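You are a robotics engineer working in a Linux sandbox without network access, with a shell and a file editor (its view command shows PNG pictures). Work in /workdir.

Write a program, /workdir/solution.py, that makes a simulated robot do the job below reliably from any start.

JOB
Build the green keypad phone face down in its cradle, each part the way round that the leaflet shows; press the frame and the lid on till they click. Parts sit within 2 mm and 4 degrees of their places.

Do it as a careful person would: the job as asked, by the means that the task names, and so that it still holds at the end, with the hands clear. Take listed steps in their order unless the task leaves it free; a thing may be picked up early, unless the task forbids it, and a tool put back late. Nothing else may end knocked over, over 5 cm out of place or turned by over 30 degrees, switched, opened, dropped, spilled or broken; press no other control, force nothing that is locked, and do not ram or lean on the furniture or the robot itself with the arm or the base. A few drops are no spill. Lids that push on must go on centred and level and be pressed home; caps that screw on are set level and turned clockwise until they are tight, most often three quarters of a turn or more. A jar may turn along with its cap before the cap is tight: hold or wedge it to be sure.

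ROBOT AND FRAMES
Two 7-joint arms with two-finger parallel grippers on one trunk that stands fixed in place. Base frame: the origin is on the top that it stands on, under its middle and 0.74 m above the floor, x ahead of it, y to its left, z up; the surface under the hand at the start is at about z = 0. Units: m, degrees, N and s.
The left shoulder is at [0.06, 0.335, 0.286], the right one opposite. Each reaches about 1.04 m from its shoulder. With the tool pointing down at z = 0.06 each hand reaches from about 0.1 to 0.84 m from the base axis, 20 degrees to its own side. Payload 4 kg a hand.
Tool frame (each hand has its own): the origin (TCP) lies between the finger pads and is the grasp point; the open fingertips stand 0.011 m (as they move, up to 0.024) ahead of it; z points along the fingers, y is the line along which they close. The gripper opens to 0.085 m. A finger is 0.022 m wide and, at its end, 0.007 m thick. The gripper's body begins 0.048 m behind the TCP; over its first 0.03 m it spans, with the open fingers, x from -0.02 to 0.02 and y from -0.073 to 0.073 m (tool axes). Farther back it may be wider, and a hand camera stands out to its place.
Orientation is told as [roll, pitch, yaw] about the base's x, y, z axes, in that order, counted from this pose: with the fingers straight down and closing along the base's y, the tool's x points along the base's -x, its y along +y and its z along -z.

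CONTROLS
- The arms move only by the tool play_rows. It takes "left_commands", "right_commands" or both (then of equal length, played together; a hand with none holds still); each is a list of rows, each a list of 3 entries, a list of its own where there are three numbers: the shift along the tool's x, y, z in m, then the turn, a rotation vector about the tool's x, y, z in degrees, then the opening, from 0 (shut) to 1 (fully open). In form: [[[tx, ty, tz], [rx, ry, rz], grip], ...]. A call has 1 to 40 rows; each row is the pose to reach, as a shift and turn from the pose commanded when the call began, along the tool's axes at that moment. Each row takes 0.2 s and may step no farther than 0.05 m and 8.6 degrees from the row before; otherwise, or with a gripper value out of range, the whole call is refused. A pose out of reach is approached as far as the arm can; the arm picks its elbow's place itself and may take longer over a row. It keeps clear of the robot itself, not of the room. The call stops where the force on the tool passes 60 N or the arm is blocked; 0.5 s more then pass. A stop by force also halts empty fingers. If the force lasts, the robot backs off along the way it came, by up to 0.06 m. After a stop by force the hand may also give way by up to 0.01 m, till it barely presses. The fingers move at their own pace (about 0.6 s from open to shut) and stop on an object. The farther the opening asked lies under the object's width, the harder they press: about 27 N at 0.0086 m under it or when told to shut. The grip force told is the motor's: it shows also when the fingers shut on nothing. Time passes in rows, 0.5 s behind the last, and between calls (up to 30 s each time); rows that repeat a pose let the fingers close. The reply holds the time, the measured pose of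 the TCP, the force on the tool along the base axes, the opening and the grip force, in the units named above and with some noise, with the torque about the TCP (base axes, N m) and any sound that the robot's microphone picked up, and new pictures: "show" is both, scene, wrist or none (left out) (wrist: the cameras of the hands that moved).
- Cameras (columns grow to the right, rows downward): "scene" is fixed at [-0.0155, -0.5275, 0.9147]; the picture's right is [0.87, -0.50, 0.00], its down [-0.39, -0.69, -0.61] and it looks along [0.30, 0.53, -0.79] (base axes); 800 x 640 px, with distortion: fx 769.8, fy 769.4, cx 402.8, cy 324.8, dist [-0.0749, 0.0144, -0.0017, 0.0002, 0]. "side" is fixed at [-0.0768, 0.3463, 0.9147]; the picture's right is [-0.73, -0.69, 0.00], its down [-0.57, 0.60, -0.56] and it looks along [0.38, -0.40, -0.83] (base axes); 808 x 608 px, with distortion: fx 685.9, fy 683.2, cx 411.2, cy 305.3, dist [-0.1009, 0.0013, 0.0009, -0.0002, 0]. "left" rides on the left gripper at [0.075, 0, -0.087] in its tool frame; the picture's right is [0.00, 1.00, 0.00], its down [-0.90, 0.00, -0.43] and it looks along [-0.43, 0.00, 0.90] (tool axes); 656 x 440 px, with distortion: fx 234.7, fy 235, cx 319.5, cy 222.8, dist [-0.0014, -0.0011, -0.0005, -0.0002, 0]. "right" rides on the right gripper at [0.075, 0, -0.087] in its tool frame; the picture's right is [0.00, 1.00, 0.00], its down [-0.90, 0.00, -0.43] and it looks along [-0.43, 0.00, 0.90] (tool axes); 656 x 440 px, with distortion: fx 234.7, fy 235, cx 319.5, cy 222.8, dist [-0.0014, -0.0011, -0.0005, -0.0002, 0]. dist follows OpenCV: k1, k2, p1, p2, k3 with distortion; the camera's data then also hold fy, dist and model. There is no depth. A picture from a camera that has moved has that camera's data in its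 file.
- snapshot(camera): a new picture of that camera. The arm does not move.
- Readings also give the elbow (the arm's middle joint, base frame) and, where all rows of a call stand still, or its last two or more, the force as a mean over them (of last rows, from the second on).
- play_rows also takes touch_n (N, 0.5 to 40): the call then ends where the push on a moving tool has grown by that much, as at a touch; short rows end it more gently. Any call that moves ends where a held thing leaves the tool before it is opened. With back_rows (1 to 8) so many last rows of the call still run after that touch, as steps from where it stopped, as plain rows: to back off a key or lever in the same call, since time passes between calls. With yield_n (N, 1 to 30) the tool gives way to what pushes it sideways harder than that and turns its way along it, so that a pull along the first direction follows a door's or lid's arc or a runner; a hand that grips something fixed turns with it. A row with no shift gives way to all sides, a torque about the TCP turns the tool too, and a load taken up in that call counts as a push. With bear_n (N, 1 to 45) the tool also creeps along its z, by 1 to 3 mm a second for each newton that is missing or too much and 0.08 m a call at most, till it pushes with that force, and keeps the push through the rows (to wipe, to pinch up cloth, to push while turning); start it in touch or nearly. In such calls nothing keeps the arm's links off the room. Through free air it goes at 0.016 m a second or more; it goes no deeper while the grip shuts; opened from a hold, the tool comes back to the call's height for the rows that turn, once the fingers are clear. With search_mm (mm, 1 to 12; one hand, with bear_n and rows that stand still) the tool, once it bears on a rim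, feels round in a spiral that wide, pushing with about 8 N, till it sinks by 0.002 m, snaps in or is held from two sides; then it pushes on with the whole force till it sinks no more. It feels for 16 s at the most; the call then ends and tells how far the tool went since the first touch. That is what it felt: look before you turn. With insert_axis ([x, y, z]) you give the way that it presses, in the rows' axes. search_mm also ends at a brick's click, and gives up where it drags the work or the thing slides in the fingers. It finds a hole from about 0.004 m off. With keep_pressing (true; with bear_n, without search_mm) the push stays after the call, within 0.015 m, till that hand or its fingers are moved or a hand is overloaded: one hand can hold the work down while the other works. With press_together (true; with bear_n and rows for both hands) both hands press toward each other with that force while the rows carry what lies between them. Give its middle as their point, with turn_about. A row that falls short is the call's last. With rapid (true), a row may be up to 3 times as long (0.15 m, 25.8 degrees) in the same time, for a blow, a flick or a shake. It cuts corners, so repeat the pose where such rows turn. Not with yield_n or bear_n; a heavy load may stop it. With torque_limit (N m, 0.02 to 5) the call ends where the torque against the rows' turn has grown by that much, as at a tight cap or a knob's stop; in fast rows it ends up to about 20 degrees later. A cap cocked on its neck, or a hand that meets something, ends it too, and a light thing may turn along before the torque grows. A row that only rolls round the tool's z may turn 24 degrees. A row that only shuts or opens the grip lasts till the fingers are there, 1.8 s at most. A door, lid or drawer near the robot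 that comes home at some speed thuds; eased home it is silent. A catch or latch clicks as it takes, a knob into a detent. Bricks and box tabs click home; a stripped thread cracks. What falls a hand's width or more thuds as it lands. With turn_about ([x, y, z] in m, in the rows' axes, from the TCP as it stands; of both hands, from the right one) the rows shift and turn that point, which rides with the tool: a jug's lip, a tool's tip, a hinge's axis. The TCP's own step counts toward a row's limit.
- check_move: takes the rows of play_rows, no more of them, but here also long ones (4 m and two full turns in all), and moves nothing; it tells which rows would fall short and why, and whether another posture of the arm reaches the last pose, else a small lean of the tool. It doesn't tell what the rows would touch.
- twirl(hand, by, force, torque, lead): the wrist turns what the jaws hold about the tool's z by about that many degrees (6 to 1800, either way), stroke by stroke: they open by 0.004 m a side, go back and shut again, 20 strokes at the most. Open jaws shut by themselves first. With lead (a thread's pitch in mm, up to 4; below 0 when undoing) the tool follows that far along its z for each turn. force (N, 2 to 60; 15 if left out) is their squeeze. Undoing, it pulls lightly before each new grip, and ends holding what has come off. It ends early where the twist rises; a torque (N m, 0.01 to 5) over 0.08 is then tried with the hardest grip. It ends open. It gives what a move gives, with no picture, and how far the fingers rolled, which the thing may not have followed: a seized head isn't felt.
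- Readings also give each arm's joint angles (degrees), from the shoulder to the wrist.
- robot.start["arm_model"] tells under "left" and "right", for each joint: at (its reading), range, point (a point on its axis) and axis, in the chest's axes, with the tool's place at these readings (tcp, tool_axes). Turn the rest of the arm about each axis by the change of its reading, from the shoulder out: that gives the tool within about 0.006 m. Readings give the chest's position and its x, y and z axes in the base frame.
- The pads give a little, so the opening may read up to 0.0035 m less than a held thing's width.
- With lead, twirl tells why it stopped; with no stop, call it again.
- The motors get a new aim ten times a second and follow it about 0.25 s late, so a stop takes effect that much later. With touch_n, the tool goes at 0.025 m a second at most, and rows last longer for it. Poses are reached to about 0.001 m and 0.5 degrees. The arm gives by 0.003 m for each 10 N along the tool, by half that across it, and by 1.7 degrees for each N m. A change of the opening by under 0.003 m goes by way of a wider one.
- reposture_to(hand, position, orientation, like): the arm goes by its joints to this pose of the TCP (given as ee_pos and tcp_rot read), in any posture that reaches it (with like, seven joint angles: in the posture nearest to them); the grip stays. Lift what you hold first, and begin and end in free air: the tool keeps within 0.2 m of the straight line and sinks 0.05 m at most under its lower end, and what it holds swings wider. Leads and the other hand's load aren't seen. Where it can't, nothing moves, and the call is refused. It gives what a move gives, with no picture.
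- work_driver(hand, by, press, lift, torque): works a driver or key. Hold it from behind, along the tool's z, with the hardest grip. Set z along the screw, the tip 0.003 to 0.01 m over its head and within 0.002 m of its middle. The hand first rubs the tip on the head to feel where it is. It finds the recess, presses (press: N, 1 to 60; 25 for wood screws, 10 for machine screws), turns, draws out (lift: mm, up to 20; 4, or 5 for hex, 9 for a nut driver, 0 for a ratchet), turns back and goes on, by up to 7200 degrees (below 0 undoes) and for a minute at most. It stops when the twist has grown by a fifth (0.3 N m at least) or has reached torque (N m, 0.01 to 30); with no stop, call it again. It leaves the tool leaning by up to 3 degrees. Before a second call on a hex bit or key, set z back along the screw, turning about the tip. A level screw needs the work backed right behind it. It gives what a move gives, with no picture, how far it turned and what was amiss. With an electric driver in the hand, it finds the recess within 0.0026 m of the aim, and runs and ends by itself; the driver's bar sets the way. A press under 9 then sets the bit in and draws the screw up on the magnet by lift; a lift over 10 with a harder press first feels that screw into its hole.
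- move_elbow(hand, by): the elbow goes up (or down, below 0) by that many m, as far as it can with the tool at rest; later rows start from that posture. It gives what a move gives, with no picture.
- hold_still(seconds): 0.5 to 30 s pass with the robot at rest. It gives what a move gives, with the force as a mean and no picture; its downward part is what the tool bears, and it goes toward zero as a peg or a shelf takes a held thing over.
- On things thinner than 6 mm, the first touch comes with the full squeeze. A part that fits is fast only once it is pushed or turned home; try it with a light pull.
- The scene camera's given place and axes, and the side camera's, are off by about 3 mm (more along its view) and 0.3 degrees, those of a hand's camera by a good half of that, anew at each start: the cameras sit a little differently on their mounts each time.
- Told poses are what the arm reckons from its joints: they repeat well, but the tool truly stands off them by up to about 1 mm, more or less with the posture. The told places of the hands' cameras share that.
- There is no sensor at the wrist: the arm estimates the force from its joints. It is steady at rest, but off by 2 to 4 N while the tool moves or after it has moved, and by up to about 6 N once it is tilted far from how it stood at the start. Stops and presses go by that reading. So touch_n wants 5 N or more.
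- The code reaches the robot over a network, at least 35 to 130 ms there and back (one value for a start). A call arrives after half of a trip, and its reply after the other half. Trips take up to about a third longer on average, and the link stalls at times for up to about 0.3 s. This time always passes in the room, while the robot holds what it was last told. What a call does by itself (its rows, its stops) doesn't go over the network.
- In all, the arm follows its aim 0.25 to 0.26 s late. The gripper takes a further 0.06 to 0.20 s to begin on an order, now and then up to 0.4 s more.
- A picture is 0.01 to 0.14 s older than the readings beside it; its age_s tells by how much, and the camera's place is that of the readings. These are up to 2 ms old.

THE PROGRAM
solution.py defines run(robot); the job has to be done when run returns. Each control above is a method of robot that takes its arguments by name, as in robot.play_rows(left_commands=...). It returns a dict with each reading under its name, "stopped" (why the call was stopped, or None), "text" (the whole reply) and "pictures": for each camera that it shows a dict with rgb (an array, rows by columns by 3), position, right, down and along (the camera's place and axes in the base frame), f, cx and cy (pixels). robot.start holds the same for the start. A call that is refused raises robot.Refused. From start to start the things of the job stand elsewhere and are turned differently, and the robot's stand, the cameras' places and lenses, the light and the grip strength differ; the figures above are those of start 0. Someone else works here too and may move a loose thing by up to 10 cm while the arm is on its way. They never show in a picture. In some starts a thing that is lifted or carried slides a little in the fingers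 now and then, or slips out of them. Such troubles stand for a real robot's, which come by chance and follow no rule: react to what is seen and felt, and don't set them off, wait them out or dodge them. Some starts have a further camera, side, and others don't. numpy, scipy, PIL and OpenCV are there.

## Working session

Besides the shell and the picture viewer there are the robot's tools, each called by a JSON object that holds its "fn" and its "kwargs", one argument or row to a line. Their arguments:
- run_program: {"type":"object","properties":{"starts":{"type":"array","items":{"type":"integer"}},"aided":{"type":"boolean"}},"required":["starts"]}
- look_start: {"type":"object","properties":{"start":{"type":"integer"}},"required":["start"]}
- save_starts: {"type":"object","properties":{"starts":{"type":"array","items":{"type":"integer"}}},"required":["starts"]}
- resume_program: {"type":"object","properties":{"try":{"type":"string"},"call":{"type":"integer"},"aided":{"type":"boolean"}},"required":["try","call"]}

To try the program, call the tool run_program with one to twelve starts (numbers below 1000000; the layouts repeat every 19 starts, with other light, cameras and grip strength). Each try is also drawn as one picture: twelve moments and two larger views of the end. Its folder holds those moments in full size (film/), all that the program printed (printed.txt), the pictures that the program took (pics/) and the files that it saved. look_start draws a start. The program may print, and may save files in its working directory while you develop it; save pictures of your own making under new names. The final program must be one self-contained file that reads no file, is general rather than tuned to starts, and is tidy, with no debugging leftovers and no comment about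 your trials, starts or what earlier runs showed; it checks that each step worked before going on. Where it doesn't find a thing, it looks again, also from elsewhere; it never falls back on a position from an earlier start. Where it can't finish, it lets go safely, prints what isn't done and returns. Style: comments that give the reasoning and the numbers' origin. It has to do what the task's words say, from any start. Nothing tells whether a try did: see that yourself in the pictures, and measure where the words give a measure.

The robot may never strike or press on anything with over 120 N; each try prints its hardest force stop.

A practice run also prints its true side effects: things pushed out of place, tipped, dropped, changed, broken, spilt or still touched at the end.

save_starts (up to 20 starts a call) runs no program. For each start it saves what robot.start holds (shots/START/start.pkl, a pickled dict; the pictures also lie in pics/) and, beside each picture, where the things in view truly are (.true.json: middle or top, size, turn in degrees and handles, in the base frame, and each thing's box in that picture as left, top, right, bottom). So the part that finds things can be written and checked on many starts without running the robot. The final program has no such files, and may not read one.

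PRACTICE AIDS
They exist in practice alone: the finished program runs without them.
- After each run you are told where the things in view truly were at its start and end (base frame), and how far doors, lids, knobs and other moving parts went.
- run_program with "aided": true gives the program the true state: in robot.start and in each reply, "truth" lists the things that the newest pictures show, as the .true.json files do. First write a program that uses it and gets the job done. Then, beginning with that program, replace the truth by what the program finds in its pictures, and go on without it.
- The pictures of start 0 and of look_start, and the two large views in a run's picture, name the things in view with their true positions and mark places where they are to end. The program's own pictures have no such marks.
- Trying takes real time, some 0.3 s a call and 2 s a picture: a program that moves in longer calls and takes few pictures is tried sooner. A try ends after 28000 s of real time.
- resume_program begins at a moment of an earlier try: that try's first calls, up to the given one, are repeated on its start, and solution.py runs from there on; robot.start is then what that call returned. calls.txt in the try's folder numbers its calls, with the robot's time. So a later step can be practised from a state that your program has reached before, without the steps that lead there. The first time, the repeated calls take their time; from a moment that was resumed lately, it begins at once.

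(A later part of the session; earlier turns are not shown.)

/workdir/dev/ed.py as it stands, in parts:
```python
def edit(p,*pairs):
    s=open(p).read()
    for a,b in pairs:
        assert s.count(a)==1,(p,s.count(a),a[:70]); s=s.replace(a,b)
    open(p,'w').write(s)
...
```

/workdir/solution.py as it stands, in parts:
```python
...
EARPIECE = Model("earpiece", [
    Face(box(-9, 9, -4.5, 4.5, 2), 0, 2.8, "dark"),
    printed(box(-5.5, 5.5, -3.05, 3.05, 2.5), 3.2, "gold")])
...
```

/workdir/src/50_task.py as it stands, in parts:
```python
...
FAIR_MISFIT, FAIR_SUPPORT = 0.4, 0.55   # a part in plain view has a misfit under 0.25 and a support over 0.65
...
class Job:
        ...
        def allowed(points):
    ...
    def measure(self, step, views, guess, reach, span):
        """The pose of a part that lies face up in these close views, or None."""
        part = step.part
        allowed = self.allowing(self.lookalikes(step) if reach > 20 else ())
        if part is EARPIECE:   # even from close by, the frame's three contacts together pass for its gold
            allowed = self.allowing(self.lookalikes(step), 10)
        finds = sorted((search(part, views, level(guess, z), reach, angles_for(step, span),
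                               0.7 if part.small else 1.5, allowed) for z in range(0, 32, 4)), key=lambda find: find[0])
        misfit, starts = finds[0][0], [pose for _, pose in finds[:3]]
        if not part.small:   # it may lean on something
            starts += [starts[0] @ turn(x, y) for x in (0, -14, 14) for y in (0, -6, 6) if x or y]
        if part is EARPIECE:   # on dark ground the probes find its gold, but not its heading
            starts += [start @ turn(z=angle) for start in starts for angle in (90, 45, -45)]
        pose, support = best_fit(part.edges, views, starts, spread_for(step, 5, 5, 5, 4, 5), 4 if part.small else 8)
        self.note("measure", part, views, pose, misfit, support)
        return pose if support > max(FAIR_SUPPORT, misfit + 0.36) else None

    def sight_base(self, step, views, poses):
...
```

```bash
cd /workdir; cat src/50_task.py | sed -n 460,880p
```

```text
    def look_over(self, grip, pose):
        """Two close views of a part at this pose, the last from over the grip."""
        arm, over = grip.arm, shift(z=LOOK_HEIGHT) @ pose @ grip.hold
        self.use(arm)
        arm.opening = FULL_OPENING
        steps = ((0, 50, 0), (0, -50, 0), (0, 50, 25), (0, -50, 25), (45, 0, 0), (-45, 0, 0), (0, 0, 30))
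        beside = arm.freest([shift(*apply(turn(z=heading(over)), step)) @ over for step in steps])
        views = []
        for stop in (beside, over):
            arm.travel(stop)
            views.append(arm.look())
        return views

    def approach(self, step):
        """Bring a hand over the part, face up, and measure it from two sides; returns the grip and the part's pose."""
        part, record, leads, drags = step.part, self.record, self.leads(step), 0
        for _ in range(16):
            guess = self.lying[part] if part in self.lying else next(leads, None)
            if guess is None:
                break
            grip, pose = self.plan(step, guess, self.seat(step)), None
            if grip:
                views = self.look_over(grip, guess @ turn(z=grip.turned))
                pose = self.measure(step, views, guess, 16, 45)
            self.lying.pop(part, None)
            if pose is not None and apart(guess, pose) < 10 and norm(rotvec(between(guess, pose))) < 12:
                self.lying[part] = record.last_seen = pose
                stuck = self.cramp(step, pose) > 2.5 + 2 * drags or self.failures_at(part, pose) > 1
                moved = self.drag(step, pose) if stuck else None
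                if moved is not None:
                    self.lying[part], drags = moved, drags + 1
                    continue
                grip = record.grip = self.plan(step, pose, self.seat(step)) or grip   # the close look may change it
                pose = pose @ turn(z=grip.turned)
                self.use(grip.arm)
                grip.arm.opening = FULL_OPENING
                grip.arm.travel(shift(z=LOOK_HEIGHT) @ pose @ grip.hold)
                return grip, pose
            if grip and pose is None:   # someone may have moved it by up to 100 mm
                pose = self.measure(step, views[1:], guess, 110, 360)
            if grip and pose is None and part.small:
                pose = self.right(step, guess)
                leads = leads if pose is None else self.leads(step)
            if pose is None:
                record.mistaken.append(guess)
            else:
                self.lying[part] = record.last_seen = pose
        record.mistaken = []
        raise Trouble(f"the {part.name} is not to be found")

    def see_held(self, step, view, held, just_gripped=False):
        """The held part in the tool's frame. The pads fix its place across them and its yaw.

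        The camera rides along, so a shift along the pads and one along the fingers look much alike. Closing may lift
        a part by a millimetre or two and does not shift it; later on, a larger change has to be a slide."""
        def loose(slide, up):
            lean = 0.3 if part.small else 2.0
            return (slide, 0.4, up, lean, lean, 0.3) if abs(held[1, 1]) > 0.7 else (0.4, slide, up, lean, lean, 0.3)

        part, start = step.part, view.tool @ held
        pose, support = fit(part.edges, [view], start, loose(0.3, 1.5) if just_gripped else loose(0.6, 0.5))
        if support < FAIR_SUPPORT or abs(between(start, pose)[2, 3]) > 2.5:
            pose, support = fit(part.edges, [view], search(part, [view], start, 12, [0], 0.7)[1], loose(3, 0.5))
        self.note("held", part, [view], pose, 0, support)
        # Between the fingers a small part may lie in shade too deep to show its edges.
        return between(view.tool, pose) if support > FAIR_SUPPORT else held

    def pick(self, step, grip, pose):
        """Take the part up; returns its pose in the tool's frame."""
        part, arm, handle = step.part, grip.arm, grip.handle
        self.record.failed.append(pose @ handle.place)
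        arm.opening = handle.width + 8
        # High enough for the fingers to be over whatever stands beside the part.
        lift = max(part.height + 4 - handle.place[2, 3], self.hindrance(part, pose @ grip.hold, arm.opening, 3) + 3)
        arm.move(lifted(grip, pose, lift), 12)
        view = arm.look()
        pose, support = fit(part.edges, [view], pose, spread_for(step, 2, 2, 0.3, 0.3, 1), rough=3)
        self.note("last", part, [view], pose, 0, support)
        if support < FAIR_SUPPORT - 0.1:   # from so near, a small error in its height costs support
            raise Trouble(f"the {part.name} is no longer under the hand")
        # Two pictures give the height to 1 mm, a touch beside the walls to 0.3 mm: the fingertips come down on the
        # part's own ground, on the board under its stand, or beside the can on the logic board.
        floors = [part.body.top] if part is LOGIC_BOARD else [0, BOARD_LEVEL - STAND_LEVEL]
        if grip.opening != arm.opening:
            arm.set_opening(grip.opening)
        arm.move(lifted(grip, pose, lift))
        arm.feel(lifted(grip, pose, floors[-1] - 7 - handle.place[2, 3]), 1.5)
        floor = tips_height(between(pose @ handle.place, arm.pose), arm.width) + handle.place[2, 3]
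        self.note("ground", part, [], pose, floor, 0)
        if self.on_phone(pose):   # there the fingers may have gone down past its base
            floor = max(floor, min(0, self.seat(step)[2, 3] - pose[2, 3]))
        elif tilt(pose) < 2.5 or part is LOGIC_BOARD:
            for height in floors:
                if abs(floor - height) < 3:
                    pose, floor = pose @ shift(z=floor - height), height
                    pose = fit(part.edges, [view], pose, spread_for(step, 2, 2, 0.01, 0.3, 1))[0]
        if floor > handle.place[2, 3] + handle.depth - 1.2:
            raise Trouble(f"the fingers met something on the way down to the {part.name}")
        arm.settle(lifted(grip, pose, max(-1.5 * self.record.misses, floor + 0.5 - handle.place[2, 3])), 0.45)
        # Fingers that shut in one go flick a light part up when one of them meets it first. So they first push it to
        # the middle without clamping it; 3 mm under its width then squeeze with about 10 N.
        arm.set_opening(handle.width + 1.2)
        arm.set_opening(handle.width - 3)
        if arm.holds() and arm.squeeze < FIRM:
            arm.set_opening(handle.width - 6.5)
        self.note("closed", part, [], pose, arm.width, arm.squeeze)
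        if abs(arm.width - handle.width) > 2 or not arm.holds():
            self.record.misses += 1
            raise Trouble(f"the fingers closed to {arm.width:.1f} mm on the {part.name}")
        # Closing centres the part and squares it to the pads; its height and its place along the pads stay.
        x, _, z = between(arm.pose, pose @ grip.hold)[:3, 3]
        held = shift(x, 0, z) @ np.linalg.inv(grip.hold)
        arm.rise(max(12, CARRY_HEIGHT - tips_height(arm.pose, arm.width, apply(held, part.rim))), 5)
        del self.lying[part]
        self.record.failed.pop()
        return self.see_held(step, arm.look(), held, just_gripped=True)

    # ---- turning a small part face up

    def find_clearing(self):
        """An arm and a spot of bare mat, with a heading, where that arm can lean its hand both ways."""
        points = grid(level(self.cradle, 0), 75, 4.0)
        bare = (paint_maps(self.survey(), points, ["mat"])["mat"] < 0.45) & self.allowing()(points)
        space = cv2.distanceTransform(np.pad(bare, 1).astype(np.uint8), cv2.DIST_L2, 5)[1:-1:5, 1:-1:5] * 4
        holds = [holding(walls(15, 0.3, 6, [0])[0], lean, 0) for lean in (0, *TURNING_LEANS)]
        options = []
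        # The leaning fingers need 36 mm of bare mat all round.
        for point in points[::5, ::5][space >= min(36, 0.8 * space.max())]:
            for arm, angle in itertools.product(self.arms.values(), range(0, 360, 45)):
                spot = shift(*point) @ turn(z=angle)
                margin = min(self.room.margin(arm.side, shift(z=40) @ spot @ hold) for hold in holds)
                options.append((min(margin, 35) - apart(spot, self.cradle) / 10, arm, spot))
        return max(options, key=lambda option: option[0])[1:]

    def outline(self, step, guess):
        """A tumbled part near the guess as a plain block with its pose, or None. It is looked at from straight above,
        where its place does not depend on its height."""
        part, allowed = step.part, self.allowing(self.lookalikes(step, tumbled=True))
        for _ in range(2):
            poses = [shift(*guess[:2, 3], guess[2, 3] + 45) @ turn(z=heading(self.arm.aim) + angle) @ DOWN
                     @ shift(-TOLD_MOUNT[0, 3]) for angle in (0, 45, -45, 90, -90, 135, -135, 180)]
            arms = [arm for arm in self.arms.values() if self.room.margin(arm.side, arm.freest(poses)) > 0]
            if not arms:
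                return None
            self.use(self.arm if self.arm in arms else arms[0])
            self.arm.travel(self.arm.freest(poses))
            view, plane = self.arm.look(), level(guess) @ shift(z=part.height)
            patches = [patch for patch in find_tumbled(part, view, plane, 40, 0.4, 3.5) if allowed(patch[0][:3, 3])]
            if part is EARPIECE:
                misfit, back = find_back(part, view, plane, 40)
                if misfit < 0.15 and (self.on_phone(back) or allowed(back[:3, 3])):   # bare glass has 0.2 or more
                    patches = [(back @ turn(z=90), part.width, part.length)]
            if not patches:
                return None
            pose, short, long = min(patches, key=lambda patch: apart(patch[0], guess))
            pose = level(pose, self.ground(part, pose[None, :3, 3])[0])
            moved, guess = norm((pose - guess)[:3, 3]), pose
            self.note("outline", part, [view], pose, long, short)
            if moved < 5:
                break
        # Of the part's three sizes, the one that is not seen is its height now.
        _, _, height = min(itertools.permutations((part.length, part.width, part.height)),
                           key=lambda sizes: abs(sizes[0] - short) + abs(sizes[1] - long))
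        return block(part.name, short, long, height, part.body.paint), pose

    def right(self, step, guess):
        """Bring a small part that lies on its back or side a quarter turn on, or first to a spot with room for that.
        Returns where it is then, or None if it isn't near the guess.

        All turns go the same way about the part's long level axis, so its face is up after three at the most."""
        found = self.outline(step, guess)
        if found is None or self.failures_at(*found) > 3:
            return None
        body, pose = found
        print(f"The {step.part.name} does not lie face up.")
        if self.clearing is None:
            self.clearing = self.find_clearing()
        arm, clearing = self.clearing
        # Of the headings that its outline allows, the one nearest to the clearing's is taken.
        period = (step.symmetry or 1) if body.width - body.length < 2 else 180
        pose = shift(*pose[:3, 3]) @ turn(z=heading(clearing) + wrap(heading(pose) - heading(clearing), period))
        # The pad's corner goes up to 2 mm past the part's middle, which shortens its fall when it is let go.
        # A flat part would be squeezed out from under it then.
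        handle = walls(body.width, 0.3, 13 if body.height > 4 else body.height, [0])[0]
        opening = handle.width + 8
        first, second = (holding(handle, lean, 0) for lean in TURNING_LEANS)
        if apart(pose, clearing) > 20 or self.room.margin(arm.side, level(pose, 20) @ first) < 0:
            # It only has to be carried, for which the narrow way serves best.
            handles = [each._replace(cost=each.width / 5 + norm(each.place[:2, 3]) / 2) for each in sides(body, 0.3)]
            tumbled = step._replace(part=body, handles=handles, symmetry=180, pad=(0, body.height))
            stuck = self.cramp(tumbled, pose) > 2.5 or self.failures_at(body, pose) > 1
            moved = self.drag(tumbled, pose) if stuck and body.height < 8 else None   # a taller one would topple
            grip = self.plan(tumbled, pose, clearing)
            if moved is not None or grip is None:
                return moved
            arm, handle, opening, first, second = grip.arm, grip.handle, grip.opening, grip.hold, grip.hold
            pose = pose @ turn(z=grip.turned)
        self.lying[step.part] = pose
        self.record.failed.append(pose @ handle.place)
        self.use(arm)
        arm.opening = opening
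        arm.travel(shift(z=25) @ pose @ first)
        arm.feel(level(pose, -5) @ first, 1.5)   # the fingertips stay on the ground, or they ride up a thin part
        while arm.squeeze < 8 and arm.opening > 0:
            arm.set_opening(max(0.0, arm.opening - 3.5))
        self.note("grabbed", step.part, [], pose, arm.width, arm.squeeze)
        if not arm.holds():
            raise Trouble(f"the fingers missed the tumbled {step.part.name}")
        arm.rise(max(10, CARRY_HEIGHT - tips_height(arm.pose, arm.width)), 5)
        del self.lying[step.part]
        self.record.failed.pop()
        over = shift(z=CARRY_HEIGHT) @ clearing
        arm.travel(over @ first)
        arm.move(over @ second)
        arm.move(shift(z=15) @ clearing @ second, 10)
        arm.feel(shift(z=-5) @ clearing @ second)
        arm.rise(0.7)
        arm.set_opening(arm.width + 4)
        arm.rise(CARRY_HEIGHT)
        self.note("turned", step.part, [], clearing, first is not second, 0)
        return clearing

    # ---- placing

    def place(self, step, held):
        part, arm = step.part, self.arm
        width = arm.width
        arm.travel(shift(z=step.rim + 10) @ self.seat(step) @ np.linalg.inv(held), load=apply(held, part.rim))
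        self.lying[part] = self.seat(step)   # the first place to look if it slips out from now on
        for again in (True, False):
            if not arm.holds():
                raise Trouble(f"the {part.name} has left the fingers")
            view = arm.look()
            held = self.see_held(step, view, held)
            self.sight_base(step, [view], [view.tool @ held])
            goal = self.seat(step) @ np.linalg.inv(held)
            if again:
                arm.move(shift(z=step.rim + 3) @ goal)
        # Thin parts sink below the shell's wall. Fingers that open on that wall would drag the shell out of the
        # cradle, so they stay 0.8 mm over it and the part falls the last 3 mm into its guides.
        fall = (self.cradle[2, 3] + SHELL_WALL + 0.8 - tips_height(goal, width)) * (step.base is SHELL)
        arm.settle(shift(z=fall if fall > 0 else step.rim + 0.8) @ goal)
        self.note("over", part, [], arm.pose @ held, 0, 0)
        if fall <= 0:
            arm.feel(shift(z=-5) @ goal)   # the arm gives 0.3 mm a newton, so a touch is felt 2 mm past the contact
        self.note("down", part, [], arm.pose @ held, arm.pose[2, 3] - goal[2, 3], fall)
        arm.set_opening(width + 2.5)
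        arm.rise(part.height + 3, 3)

    def inspect(self, step):
        """How the part lies relative to its seat, from a slanting view and one from nearly above."""
        part, arm = step.part, self.arm
        arm.set_opening(FULL_OPENING)   # ahead of the move, as fingers that fly open shake the camera
        slanting = shift(z=max(0.0, self.seat(step)[2, 3] + part.height + 28 - arm.aim[2, 3])) @ arm.aim
        above = arm.freest([shift(*apply(turn(z=heading(slanting)), aside)) @ slanting
                            for aside in ((55, 0, 0), (0, 50, 0), (0, -50, 0))])
        views = []
        for stop in (slanting, above):
            arm.move(stop)
            views.append(arm.look())
        self.sight_base(step, views, [self.seat(step)] * 2)
        seat = self.seat(step)
        pose, support = fit(part.edges, views, seat, spread_for(step, 3, 3, 2, 2, 5))
        if support < 0.75:
            start = search(part, views, shift(z=step.rim) @ seat, 12, angles_for(step, 30), 0.7)[1]
            pose, support = max((pose, support), fit(part.edges, views, start, spread_for(step, 3, 3, 2, 4, 5)),
                                key=lambda found: found[1])
        self.note("seated", part, views, pose, 0, support)
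        if support < FAIR_SUPPORT:
            raise Trouble(f"the {part.name} is not to be seen at its place")
        return between(seat, pose)

    def touch_top(self, step, offset):
        """Put the shut fingertips on a part that lies at this offset from its seat; returns how far its top stands
        over where it belongs."""
        arm, (u, z) = self.arm, step.pad
        seat = self.seat(step)
        top, home = apply(seat @ offset, (u, 0, z)), apply(seat, (u, 0, z))
        tool = arm.freest([fingertips_on(top, heading(arm.aim) + angle) for angle in (0, 90, -90, 180)])
        arm.opening = 0.0
        arm.travel(shift(z=max(10.0, arm.aim[2, 3] - tool[2, 3])) @ tool, height=0)
        arm.move(shift(z=5) @ tool, 10)
        if not arm.feel(shift(z=-7) @ tool):
            raise Trouble(f"the fingertips did not meet the {step.part.name}")
        height = tips_height(arm.pose, 0) - home[2]
        self.note("touch", step.part, [], arm.pose, height, offset[2, 3])
        return height

    def nudge(self, step, offset):
        """With the fingertips on a part that rests on its guides, slide it to its seat and once round that. As it
        drops in, the push fades."""
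        arm, seat = self.arm, level(self.seat(step))
        start = shift(z=-1.3) @ arm.pose   # 1.3 mm past the touch press with about 4 N
        home = seat @ np.linalg.inv(level(offset, 0)) @ between(seat, start)
        circle = [shift(1.2 * np.cos(angle), 1.2 * np.sin(angle)) @ home for angle in np.radians(range(0, 361, 45))]
        arm.send([start] + straight(start, home, 1.5, 4.0 if step.part.small else 2.0) + circle + [home])
        self.note("slid", step.part, [], arm.pose, arm.force[2], arm.pose[2, 3] - start[2, 3])
        arm.aim = arm.pose.copy()

    def slide_home(self, step, offset):
        """Slide a part to its seat that leans on the guides, too deep between the walls for the fingers to take it."""
        self.record.drags.append(-offset[:3, 3] / norm(offset[:3, 3]))
        self.touch_top(step, offset)
        self.nudge(step, offset)
        self.arm.rise(10, 4)

    def clicked(self):
        return any("snap" in arm.heard for arm in self.arms.values())

    def press(self):
        """With the fingertips on the part, press till it has clicked; the touch that set it down may have done it."""
        for force in (15, 30, 44):
            self.arm.send([self.arm.aim] * 8, bear_n=force)
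            if self.clicked():
                return

    def make_sure(self, step):
        """See and feel that the part that was set down is home, and help it there if it is only just off.

        Off its seat a part rides 2 mm or more up on a guide. The limits below lie between that and the errors of
        picture and touch, which are up to 0.8 mm, 1 degree of lean and 3 degrees of yaw for the small parts."""
        part, home = step.part, False
        for tries_left in (3, 2, 1, 0):
            offset = self.inspect(step)
            off, yaw = norm(offset[:2, 3]), abs(heading(offset))
            flat = part.small or offset[2, 3] < 1 and tilt(offset) < 1.5
            if home and (self.clicked() or off < 1.5 and yaw < 3.5 and flat or off < 2 and not tries_left):
                self.built[part] = self.built[step.base] @ step.seat @ level(offset, 0)
                self.lying.pop(part, None)
                return
            if not self.clicked() and (off > 5 or yaw > 10 or not tries_left):
                break
            height = self.touch_top(step, offset)
            if part in CLICKING:
                if not self.clicked() and (off > 1.5 or yaw > 1.5 or tries_left < 3):
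                    self.nudge(step, offset)
                else:
                    self.press()
                if not self.clicked() and tries_left < 3:
                    self.press()
                home = self.clicked()
            else:
                home = height < 0.8
                if not (home and off < 1.5 and yaw < 3.5 and flat):
                    self.nudge(step, offset)
            self.arm.rise(10, 4)
        self.lying[part] = self.seat(step) @ offset
        raise Trouble(f"the {part.name} did not go home")

    def let_go(self, reset=False):
        """Set down what the hand may hold, right where it is, and lift the hand clear. To reset the arm is to park
        it, which gets it out of an awkward posture."""
        arm = self.arm
        try:
            arm.aim = arm.pose.copy()
            if arm.holds():
                arm.feel(shift(z=-tips_height(arm.pose, arm.width) - 3) @ arm.aim, 4.5)
                arm.rise(1.0)
            arm.set_opening(min(arm.width + 6, FULL_OPENING))
            arm.rise(max(0.0, CARRY_HEIGHT - tips_height(arm.pose, arm.width)))
            if reset:
                arm.park()
        except Trouble as trouble:
            print(f"While letting go, {trouble}.")

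    def recover(self, trouble):
        print(f"Trying again: {trouble}.")
        self.record.lost_at = self.arm.pose
        if isinstance(trouble, OutOfReach) and self.record.grip:
            self.record.unreached.append(self.record.grip)
        self.let_go(reset=isinstance(trouble, OutOfReach))

    def install(self, step):
        self.record = Record(self.lying.get(step.part, self.cradle))
        for arm in self.arms.values():
            arm.heard = ""
        checked = False   # whether the part has been looked over in the phone since it was last held
        for _ in range(10):
            try:
                if self.arm.contorted():
                    self.arm.park()
                if not (step.part in CLICKING and self.clicked()):   # else a lift would take the phone along
                    grip, pose = self.approach(step)
                    seat = self.seat(step)
                    # A part that slipped out over its seat may have fallen right in.
                    askew = wrap(heading(pose) - heading(seat), step.symmetry or 1)
                    stuck = step.part is EARPIECE and self.failures_at(step.part, pose) > len(self.record.drags)
                    if stuck and apart(pose, seat) < 20:
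                        self.slide_home(step, shift(*between(seat, pose)[:3, 3]) @ turn(z=askew))
                    elif checked or apart(pose, seat) > 3 or abs(askew) > 8:
                        checked = False
                        self.place(step, self.pick(step, grip, pose))
                checked = True
                return self.make_sure(step)
            except Trouble as trouble:
                self.note("trouble", step.part, [], self.arm.pose, 0, 0)
                self.recover(trouble)
        raise Trouble(f"the {step.part.name} could not be put in")

    def assemble(self):
        self.take_stock()
        for step in STEPS:
            self.install(step)
        self.arm.rise(80, 30)


def run(robot):
    job = Job(robot)
    try:
        job.assemble()
        print("The phone is built; the frame and the lid have clicked.")
    except Trouble as trouble:
        job.let_go()
        print(f"Not done: {trouble}. Not in place:", ", ".join(step.part.name for step in STEPS
                                                               if step.part not in job.built))
```

```bash
cd /workdir; cat dev/o7.py; cat dev/x_ear.py; cat dev/hook.py; cat mk.sh
```

```text
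from rep import *
# replay close looks for the earpiece: true and false finds
for r in ('046_start700','046_start707'):
    L,V=load(r); notes=[e for e in L if e['kind']=='note']
    job=Job.__new__(Job); job.room=Room(); job.room.leaflet_foot=(520,0); job.record=Record(np.eye(4)); job.furniture=[]
    out=[]; job.note=lambda *a: out.append(a)
    for k,e in enumerate(notes):
        if e['tag']=='measure' and e['part']=='earpiece' and e['b']>0.6:
            job.cradle=e['cradle']; job.built={CRADLE:np.eye(4),SHELL:e['built']['front shell']}; job.lying={MODELS[BY[n]]:p for n,p in e['lying'].items()}
            vs=[view(V,i) for i in e['views']]; t=e['truth']['earpiece']; T=tp(t)
            p=job.measure(STEPS[1],vs,level(e['pose']),*((110,360) if len(vs)==1 else (16,45)))
            print(r,e['n'],len(vs),t['tilt'],'was %.2f %.2f'%(e['a'],e['b']),'now %.2f %.2f'%out[-1][-2:],p is not None,'err %.0f'%apart(T,out[-1][3]))

# ---- experiment: let the earpiece go near its seat
_place=Job.place; _rng=[None]; _drops=[0]
class _End(Exception): pass
class _Stop(Exception): pass
def _p(job,step,held):
    arm=job.arm
    if _rng[0] is None: _rng[0]=np.random.default_rng(int(abs(_rob.start['left_joint angles'][0])*10+abs(_rob.start['right_joint angles'][3])*1000)+SEED)
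    g=_rng[0]
    if step.part is EARPIECE and _drops[0]<3 and _rob.n<420:
        if _drops[0]: print('picked up again',_rob.n)
        _drops[0]+=1
        du,dv=g.uniform(-9,4),g.choice([-1,1])*g.uniform(3,15)
        over=job.cradle@shift(du,dv,g.uniform(13,22))@step.seat@turn(z=g.uniform(-25,25))@np.linalg.inv(held)
        arm.travel(over,load=apply(held,step.part.rim))
        job.lying[step.part]=job.seat(step)
        arm.set_opening(arm.width+5); arm.look()
        job.note('drop',step.part,[],arm.pose@held,0,0)
        t=_T['earpiece']; print('lies',np.round(between(job.seat(step),shift(*np.array(t['centre'])*1000))[:3,3]),t['yaw'],t.get('tilt'),t['foot_top_z'])
        job.record.failed=[]; job.record.drags=[]; job.record.misses=0; job.record.mistaken=[]
        raise _End()
    _place(job,step,held)
def _a(job):
    job.take_stock(); job.install(STEPS[0])
    for _ in range(4):
        try: job.install(STEPS[1]); break
        except _End: job.let_go()
        except _Stop: print('STOP'); break
    t=_T['earpiece']; print('END',t['centre'],t['yaw'],t.get('tilt'),t['foot_top_z']); raise Trouble('experiment over')
_rec=Job.recover; _cnt=[0]
def _r(job,trouble):
    t=_T['earpiece']; print('   ',t['centre'],t['yaw'],t.get('tilt'),t['foot_top_z'])
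    _rec(job,trouble); _cnt[0]+=1
    if 'not to be found' in str(trouble) or _rob.n>600: raise _Stop()
Job.place=_p; Job.assemble=_a; Job.recover=_r
SEED=0


# ---- development logging
import pickle, time, traceback
np.set_printoptions(precision=2, suppress=True, linewidth=200)
_N={'front shell':SHELL,'earpiece':EARPIECE,'small display':DISPLAY,'rubber keypad':KEYPAD,'logic board':LOGIC_BOARD,'middle frame':FRAME,'vibration motor':MOTOR,'square camera':CAMERA,'round loudspeaker':LOUDSPEAKER,'slim battery':BATTERY,'battery lid':LID}
_L=[]; _T={}; _V=[]
class _R:
    def __init__(s,r): s._r=r; s.start=r.start; s.Refused=r.Refused; s.n=0; s.t=0
    def __getattr__(s,k):
        f=getattr(s._r,k)
        def g(**kw):
            r=f(**kw); s.n+=1
            for t in r.get('truth',[]) or []: _T[t['name']]=dict(t,call=s.n)
            s.t=r.get('t',s.t)
            if k=='check_move':
                if 'short' in r['text']: _L.append(dict(kind='veto',n=s.n,text=r['text'],kw=kw))
            elif k!='snapshot': _L.append(dict(kind='call',n=s.n,f=k,kw=kw,reply={a:b for a,b in r.items() if a not in('pictures','truth')},truth={t['name']:(t['centre'],t['yaw'],t.get('tilt'),t['foot_top_z']) for t in r.get('truth',[]) or [] if t['name'] in _N}))
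            return r
        return g
_vi=View.__init__
def _init(self,*a):
    _vi(self,*a); self.id=len(_V); _V.append((dict({k:x for k,x in a[0].items() if k!='rgb'},png=cv2.imencode('.png',a[0]['rgb'])[1].tobytes()),)+a[1:]+(dict(_T),))
View.__init__=_init
def _note(job,tag,part,views,pose,a,b):
    arm=job.arm
    _L.append(dict(kind='note',tag=tag,part=part.name,views=[v.id for v in views],pose=np.copy(pose),a=a,b=b,n=_rob.n,t=_rob.t,truth=dict(_T),side=arm.side,tool=arm.pose.copy(),aim=arm.aim.copy(),cradle=None if job.cradle is None else job.cradle.copy(),built={k.name:v.copy() for k,v in job.built.items()},lying={k.name:v.copy() for k,v in job.lying.items()},force=arm.force,width=arm.width))
Job.note=_note
_run=run
def run(robot):
    global _rob
    _rob=_R(robot)
    for t in robot.start.get('truth',[]) or []: _T[t['name']]=t
    try: _run(_rob)
    except Exception: print(traceback.format_exc()[-900:])
    import resource; print('calls',_rob.n,'t',_rob.t,'MB',resource.getrusage(0).ru_maxrss>>10)
    pickle.dump((_L,_V),open('log.pkl','wb'))
#!/bin/sh
cd /workdir
if [ "$1" = final ]; then
  cat src/*.py | python -c "
import sys,re
s=sys.stdin.read()
s=s.replace('''    def note(self, *args):\n        pass\n\n''','')
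s=re.sub(r'^ *self\.note\(.*\n','',s,flags=re.M)
open('solution.py','w').write(s)"
else cat src/*.py dev/hook.py > solution.py; fi
python -c "import ast;ast.parse(open('solution.py').read())"; wc -l solution.py
```

```bash
cd /workdir/dev; cat ed.py; python - <<'E'
from ed import edit
edit('../src/50_task.py',
("""        return pose if support > max(FAIR_SUPPORT, misfit + 0.36) else None
""","""        return pose if support > max(FAIR_SUPPORT, misfit + 0.36) and allowed(pose[:3, 3]) else None
"""))
E
cd ..; ./mk.sh; cd dev; time python o7.py
```

```text
def edit(p,*pairs):
    s=open(p).read()
    for a,b in pairs:
        assert s.count(a)==1,(p,s.count(a),a[:70]); s=s.replace(a,b)
    open(p,'w').write(s)
def span(p,a,b):
    s=open(p).read(); assert s.count(a)==1,(s.count(a),a); i=s.index(a); return s[i:s.index(b,i)]
1771 solution.py
046_start700 84 2 0 was 0.06 1.00 now 0.06 1.00 True err 1
046_start700 297 2 180 was 0.51 0.64 now 0.49 0.51 False err 182
046_start700 297 1 180 was 0.25 0.71 now 0.26 0.67 True err 178
046_start700 303 2 180 was 0.51 0.79 now 0.65 0.27 False err 197
046_start700 362 2 180 was 0.28 0.95 now 0.35 0.95 False err 182
046_start700 370 2 180 was 0.48 0.85 now 0.54 0.52 False err 179
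046_start700 385 2 180 was 0.52 0.95 now 0.56 0.55 False err 179
046_start700 399 2 180 was 0.49 0.88 now 0.54 0.50 False err 178
046_start700 412 2 180 was 0.52 0.95 now 0.56 0.55 False err 179
046_start700 418 2 180 was 0.52 0.93 now 0.57 0.49 False err 178
046_start700 432 2 180 was 0.50 0.95 now 0.57 0.57 False err 179
046_start700 446 2 180 was 0.51 0.96 now 0.55 0.96 False err 182
046_start700 459 2 180 was 0.43 0.90 now 0.51 0.91 False err 182
046_start700 465 2 180 was 0.55 0.87 now 0.59 0.51 False err 179
046_start700 507 2 180 was 0.50 0.87 now 0.49 0.87 False err 183
046_start700 526 2 180 was 0.53 0.73 now 0.54 0.74 False err 188
046_start700 572 2 180 was 0.63 0.69 now 0.61 0.36 False err 8
046_start707 104 2 0 was 0.04 1.00 now 0.04 1.00 True err 1
046_start707 111 2 0 was 0.05 1.00 now 0.05 1.00 True err 1
046_start707 196 2 0 was 0.38 1.00 now 0.07 1.00 True err 1
046_start707 202 2 0 was 0.06 1.00 now 0.06 1.00 True err 0
046_start707 371 2 180 was 0.22 0.92 now 0.40 0.48 False err 143
046_start707 377 2 180 was 0.40 0.77 now 0.48 0.39 False err 145
046_start707 391 2 180 was 0.37 0.71 now 0.49 0.35 False err 140
046_start707 391 1 180 was 0.31 0.74 now 0.36 0.00 False err 140
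046_start707 397 2 180 was 0.42 0.75 now 0.55 0.35 False err 140
046_start707 440 2 180 was 0.30 0.81 now 0.40 0.77 False err 151
046_start707 446 2 180 was 0.45 0.75 now 0.48 0.75 False err 152
046_start707 456 2 180 was 0.42 0.69 now 0.41 0.77 False err 146
046_start707 456 1 180 was 0.33 0.64 now 0.33 0.74 False err 145
046_start707 474 1 180 was 0.38 0.64 now 0.44 0.00 False err 325
real	0m17.973s
user	0m17.565s
sys	0m0.423s
```

```bash
cd /workdir; cat src/10_head.py src/20_models.py; cat dev/rep.py; ls runs | tail -30
```

```text
"""Build the green keypad phone face down in its cradle, in the order and the way round that its leaflet shows.

The hand cameras first survey the table. Each part is then measured from close by, taken by the arm that reaches it
best, measured again in the fingers together with its seat, set down, and checked by sight and by touch; the frame and
the lid are pressed till they click. A part that has been moved or has slipped is looked for anew.

Lengths are in mm and angles in degrees, except in the robot's own calls and readings. A pose is a 4 x 4 matrix, in
the base frame unless another is named.
"""
import collections
import copy
import itertools

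import cv2
import numpy as np
from scipy.spatial.transform import Rotation


# ------------------------------------------------------------------ poses

def shift(x=0.0, y=0.0, z=0.0):
    pose = np.eye(4)
    pose[:3, 3] = x, y, z
    return pose


def turn(x=0.0, y=0.0, z=0.0):
    """The pose that turns by this rotation vector."""
    pose = np.eye(4)
    pose[:3, :3] = Rotation.from_rotvec([x, y, z], degrees=True).as_matrix()
    return pose


def rotvec(pose):
    return Rotation.from_matrix(pose[:3, :3]).as_rotvec(degrees=True)


def apply(pose, points):
    return np.asarray(points, float) @ pose[:3, :3].T + pose[:3, 3]


def between(a, b):
    """Pose b as seen from pose a."""
    return np.linalg.inv(a) @ b


def heading(pose):
    """Direction of a pose's x axis in the table plane (its y axis is read: that stays level when a tool leans)."""
    return np.degrees(np.arctan2(-pose[0, 1], pose[1, 1]))


def wrap(angle, period=360.0):
    return (angle + period / 2) % period - period / 2


def norm(vector):
    return float(np.linalg.norm(vector))


class Trouble(Exception):
    """A step did not work out; the text says what was seen or felt."""


class OutOfReach(Trouble):
    """The arm did not get to a pose."""


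# ------------------------------------------------------------------ what the things look like

# A paint is a box in the colour space of View: lightness, red over green, blue over yellow.
# The boxes hold what the hand cameras show of each surface in light and shade, once the mat is balanced.
PAINTS = {
    "black": ((3.0, 4.35), (-0.10, 0.08), (-0.05, 0.20)),
    "glass": ((3.0, 4.60), (-0.30, 0.04), (-0.05, 0.20)),   # black that mirrors, amid green
    "dark": ((3.0, 4.50), (-0.04, 0.16), (-0.25, 0.12)),    # a narrow black into which gold or copper bleeds
    "jet": ((3.0, 4.05), (-0.04, 0.16), (-0.25, 0.12)),     # darker than anything else is in the hand's shadow
    "slate": ((3.9, 4.65), (-0.04, 0.04), (-0.02, 0.07)),
    "cream": ((4.9, 5.62), (0.00, 0.07), (-0.18, -0.07)),
    "white": ((4.8, 5.62), (-0.01, 0.06), (-0.07, 0.00)),
    "green": ((3.6, 5.00), (-0.80, -0.42), (-0.08, 0.03)),
    "blue": ((4.2, 5.00), (-0.48, -0.12), (0.20, 0.75)),
    "gold": ((4.5, 5.55), (0.08, 0.27), (-0.75, -0.28)),
    "orange": ((4.2, 5.20), (0.27, 0.58), (-1.30, -0.55)),
    "copper": ((4.2, 5.05), (0.18, 0.42), (-0.80, -0.25)),
    "red": ((4.1, 5.00), (0.42, 1.10), (-0.60, -0.15)),
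    "pale": ((4.8, 5.62), (-0.01, 0.25), (-0.15, 0.02)),   # a small bright patch into which red bleeds
    "paper": ((4.3, 5.62), (-0.01, 0.07), (-0.14, -0.02)),
    "board": ((4.6, 5.50), (-0.085, -0.025), (0.05, 0.15)),
    "mat": ((4.4, 5.30), (-0.27, -0.17), (0.01, 0.09)),
}

SLACK = np.array([0.2, 0.06, 0.06])   # in each channel, a difference that is just clear to see

# A face is a prism over an outline (anticlockwise), from one height to another; a print has no thickness.
Face = collections.namedtuple("Face", "outline low top paint")
# Samples of edges: foot and top of the wall, the directions outward and along, the paints on both sides, and
# whether the edge belongs to a narrow stripe, which a rough pose would mistake for its neighbour.
Edges = collections.namedtuple("Edges", "low top normal tangent inside outside narrow")


def alike(paint, other):
    return all(a[0] < b[1] and b[0] < a[1] for a, b in zip(PAINTS[paint], PAINTS[other]))


def box(u0, u1, v0, v1, corner=0.0):
    centres = [(u1 - corner, v1 - corner), (u0 + corner, v1 - corner), (u0 + corner, v0 + corner),
               (u1 - corner, v0 + corner)]
    angles = np.radians(np.linspace(0, 90, 7 if corner else 1))
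    return np.vstack([np.add(centre, corner * np.c_[np.cos(angles + k * np.pi / 2), np.sin(angles + k * np.pi / 2)])
                      for k, centre in enumerate(centres)])


def disc(u, v, radius):
    angles = np.linspace(0, 2 * np.pi, 48, endpoint=False)
    return np.c_[u + radius * np.cos(angles), v + radius * np.sin(angles)]


def along(outline, spacing):
    """Evenly spaced points on an outline with their outward normals."""
    legs = np.roll(outline, -1, axis=0) - outline
    lengths = np.linalg.norm(legs, axis=1)
    ends = np.cumsum(lengths)
    count = max(8, int(ends[-1] / spacing))
    runs = (np.arange(count) + 0.5) / count * ends[-1]
    index = np.searchsorted(ends, runs)
    direction = legs[index] / lengths[index, None]
    points = outline[index] + direction * (runs - ends[index] + lengths[index])[:, None]
    return points, direction[:, ::-1] * (1, -1)


class Model:
    """A thing as its body and the faces on it, in its own frame: u toward the phone's top end, v across, z up
    from its underside. From these come probes (spots of known paint) and edge samples."""

    def __init__(self, name, faces, height=None):
        self.name, self.faces = name, faces
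        self.body = faces[0]
        self.length, self.width = np.ptp(self.body.outline, axis=0)
        self.height = height or max(face.top for face in faces)
        self.small = self.length < 30
        self.rim = np.pad(along(self.body.outline, 3)[0], ((0, 0), (0, 1)))   # points round its underside
        self.sample_edges()
        self.place_probes()

    def uppermost(self, point, below):
        """The number of the last face before this one that covers the point, or -1."""
        covering = [index for index, face in enumerate(self.faces[:below])
                    if cv2.pointPolygonTest(face.outline.astype(np.float32), tuple(map(float, point)), False) > 0]
        return covering[-1] if covering else -1

    def sample_edges(self):
        samples = []
        for index, face in enumerate(self.faces):
            narrow = not self.small and np.ptp(face.outline, axis=0).min() < 3
            for point, normal in zip(*along(face.outline, 0.7 if self.small else 1.5)):
                if self.uppermost(point - 0.5 * normal, len(self.faces)) == index:
                    under = self.uppermost(point + 0.7 * normal, index)
                    samples.append(((*point, face.low), (*point, face.top), (*normal, 0), (-normal[1], normal[0], 0),
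                                    face.paint or "", under >= 0 and self.faces[under].paint or "", narrow))
        self.edges = Edges(*map(np.array, zip(*samples)))

    def place_probes(self):
        """Groups of spots: one for each paint, and a ring round the body where its paint must not be.

        Colours bleed by about two pixels, so the spots keep 3 mm from borders where there is room for that."""
        cell = 0.25
        origin = self.body.outline.min(axis=0) - 1
        paints = np.zeros((np.ptp(self.body.outline, axis=0)[::-1] / cell + 9).astype(int), np.uint8)
        names = [None] + list(dict.fromkeys(face.paint for face in self.faces if face.paint))
        for face in self.faces:
            cv2.fillPoly(paints, [np.round((face.outline - origin) / cell).astype(np.int32)], names.index(face.paint))
        points, normals = along(self.body.outline, (self.length + self.width) / 12)
        around = "jet" if self.body.paint == "dark" else self.body.paint
        self.probes = [(around, False, points + (2.5 if self.small else 3.5) * normals)]
        for number, paint in enumerate(names[1:], 1):
            depth = cv2.distanceTransform((paints == number).astype(np.uint8), cv2.DIST_L2, 5) * cell
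            spots = np.argwhere(depth >= min(3.0, 0.7 * depth.max()))[:, ::-1] * cell + origin
            chosen = [spots[0]]
            gaps = np.full(len(spots), np.inf)
            for _ in range(10 if self.small or number > 1 else 28):   # each as far as can be from those before
                gaps = np.minimum(gaps, np.linalg.norm(spots - chosen[-1], axis=1))
                chosen.append(spots[gaps.argmax()])
            self.probes.append((paint, True, np.array(chosen)))


def printed(outline, height, paint):
    return Face(outline, height, height, paint)


def block(name, length, width, height, paint):
    return Model(name, [Face(box(-length / 2, length / 2, -width / 2, width / 2), 0, height, paint)])


# All sizes were measured in close pictures from the hand cameras.
PHONE = box(-63, 63, -27, 27, 7)
CRADLE = Model("cradle", [
    Face(box(-82.15, 82.15, -41.9, 41.9, 7), -12, 0, "cream"),
    printed(np.array([[80, 0], [70, 10], [70, -10]], float), 0.3, "red")])
SHELL = Model("front shell", [
    Face(PHONE, 0, 3.4, "green"),
    printed(box(-0.3, 43.5, -17.9, 17.9, 1), 1.5, "glass"),
    printed(box(-49.9, -8.8, -19.8, 19.8, 3), 1.5, None)], height=8.4)
EARPIECE = Model("earpiece", [
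    Face(box(-9, 9, -4.5, 4.5, 2), 0, 2.8, "dark"),
    printed(box(-5.5, 5.5, -3.05, 3.05, 2.5), 3.2, "gold")])
DISPLAY = Model("display", [
    Face(box(-25, 25, -19.9, 19.9), 0, 3, "white"),
    printed(box(-24.8, -10.8, -12, 12), 3.4, "orange")])
KEYPAD = Model("keypad", [
    Face(box(-23, 23, -22, 22, 2.5), 0, 3, "white"),
    printed(box(17.3, 21.2, -15, 15), 3.3, "blue")]
    + [printed(disc(u, v, 1.5), 3.2, None) for u in (-19, -11, -3, 5, 13) for v in (-13, 0, 13)])
LOGIC_BOARD = Model("logic board", [
    Face(np.array([(60.3, 17.5), (53.3, 17.5), (53.3, 24.45), (-53.3, 24.45), (-53.3, 17.5), (-60.3, 17.5),
                   (-60.3, -17.5), (-53.3, -17.5), (-53.3, -24.45), (53.3, -24.45), (53.3, -17.5), (60.3, -17.5)]),
         0, 1.7, "blue"),
    printed(box(-47.5, -21.6, 0.5, 17.3, 1), 2.8, "gold"),
    printed(box(-1.8, 22.1, -12.9, 12.9, 1), 5, "white")])
FRAME = Model("middle frame", [Face(PHONE, 0, 7, "slate")]
              + [printed(box(-0.6, 4.5, v - 1.25, v + 1.25), 7.3, "gold") for v in (-6, -10, -14)], height=12)
MOTOR = Model("vibration motor", [
    Face(box(-8, 8, -3.5, 3.5, 1), 0, 5.7, "red"),
    printed(box(-4.1, 4.1, -2.05, 2.05), 6, "pale")])
CAMERA = Model("square camera", [
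    Face(box(-5.5, 5.5, -5.5, 5.5, 1), 0, 4.8, "copper"),
    printed(disc(0, 0, 4.35), 6, "dark")])
LOUDSPEAKER = Model("loudspeaker", [
    Face(disc(0, 0, 10), 0, 5.7, "white"),
    printed(disc(0, 0, 7.85), 6, "black")])
BATTERY = Model("battery", [
    Face(box(-28, 28, -19, 19, 1.5), 0, 6, "cream"),
    printed(box(19, 27.8, -18.8, 18.8), 6, "red")])
LID = Model("lid", [Face(PHONE, 0, 9, "green"), printed(disc(50.2, 0, 6.65), 9.2, "glass")]
            + [printed(box(u - 0.9, u + 0.9, -18, 18), 9, None) for u in range(-50, -15, 5)])
from lib import *
np.set_printoptions(formatter={'float':lambda x:'%.1f'%x})
BY={m.name:n for n,m in MODELS.items()}
def load(run):
    return pickle.load(open(glob.glob('/workdir/runs/%s*/log.pkl'%run)[0],'rb'))
def tp(t): return shift(*np.array(t['centre'][:2])*1000,t['foot_top_z'][0]*1000)@turn(z=t['yaw']+(0 if t['name']=='earpiece' else 90))
def view(V,i):
    p=V[i][0]
    if 'png' in p: p=dict(p,rgb=cv2.imdecode(np.frombuffer(p['png'],np.uint8),1))
    return View(p,*V[i][1:5])
if __name__=='__main__':
  for run in sys.argv[1].split(','):
    L,V=load(run); print('==',run)
    for e in L:
        if e['kind']=='note' and (len(sys.argv)<3 or any(a in e['part'] or a==e['tag'] for a in sys.argv[2:])):
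            n=BY.get(e['part']); t=e['truth'].get(n); s=''
            if t: T=tp(t); st=next(x for x in STEPS if x.part.name==e['part']); sy=st.symmetry or 1; T=T@turn(z=sy*round(wrap(heading(e['pose'])-heading(T))/sy)); s='%s z %d-%d t%s'%(d6(T,e['pose']),round(t['foot_top_z'][0]*1000),round(t['foot_top_z'][1]*1000),t.get('tilt'))
            else: s=str(np.r_[e['pose'][:3,3],rotvec(e['pose'])])
            if e['tag']=='held': s+=' in tool %s'%between(e['tool'],e['pose'])[:3,3]
            if e['tag'] in('over','down','seated'):
                st=next(x for x in STEPS if x.part.name==e['part']); s+=' seat %s'%d6(e['cradle']@e['built'][st.base.name]@st.seat,e['pose'])
            print(e['n'],e['side'][0],'%-7s'%e['tag'],e['part'][-6:],'%.2f %.2f'%(e['a'],e['b']),s)
        elif e['kind']=='call' and len(sys.argv)<3 and (e['reply']['stopped'] and 'touch_n' not in e['kw'] or 'heard' in e['reply']): print(e['n'],'   stop:',str(e['reply']['stopped'])[:80],e['reply'].get('heard'))
041_start414
042_start500
042_start501
042_start502
042_start503
042_start504
043_start600
043_start601
043_start602
043_start603
043_start604
043_start605
044_start606
044_start607
044_start608
044_start609
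044_start610
044_start611
045_start700
045_start701
045_start702
045_start703
045_start704
045_start705
046_start700
046_start701
046_start703
046_start705
046_start706
046_start707
```

```bash
cd /workdir/dev; python - <<'E'
from ed import edit
edit('../src/50_task.py',
("""        return pose if support > max(FAIR_SUPPORT, misfit + 0.36) and allowed(pose[:3, 3]) else None
""","""        strayed = part is EARPIECE and not allowed(pose[:3, 3])
        return pose if support > max(FAIR_SUPPORT, misfit + 0.36) and not strayed else None
"""))
E
cd ..; ./mk.sh; cat src/*.py dev/x_ear.py dev/hook.py > solution.py; cat dev/o6.py
```

```text
1772 solution.py
from rep import *
L,V=load(sys.argv[1]); a,b=int(sys.argv[2]),int(sys.argv[3])
for e in L:
    if not a<=e.get('n',0)<=b: continue
    if e['kind']=='note' and e['tag'] in('outline','grabbed','turned','dragged','measure','closed','ground'):
        t=e['truth']['earpiece']; print(e['n'],e['tag'],'%.2f %.2f'%(e['a'],e['b']),e['pose'][:3,3],'%.0f'%heading(e['pose']),'| true',np.array(t['centre'])*1000,t['yaw'],t['tilt'])
    elif e['kind']=='call' and e['f']=='play_rows' and len(sys.argv)>4:
        s='left' if 'left_commands' in e['kw'] else 'right'; r=e['reply']; roll,pitch,yaw=r[s+'_tcp_rot']
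        P=shift(*np.multiply(r[s+'_ee_pos'],1000))@turn(z=yaw)@turn(y=pitch)@turn(x=roll)@DOWN; w=r[s+'_gripper_width']*1000
        if tips_height(P,w)<22: print('    ',e['n'],s[0],'touch' if 'touch_n' in e['kw'] else '     ',apply(P,(0,0,tip_reach(w))),r[s+'_tcp_rot'],'tips %.1f w %.1f sq %.1f'%(tips_height(P,w),w,r[s+'_finger_force']),r[s+'_force'],e['truth'].get('earpiece'))
```

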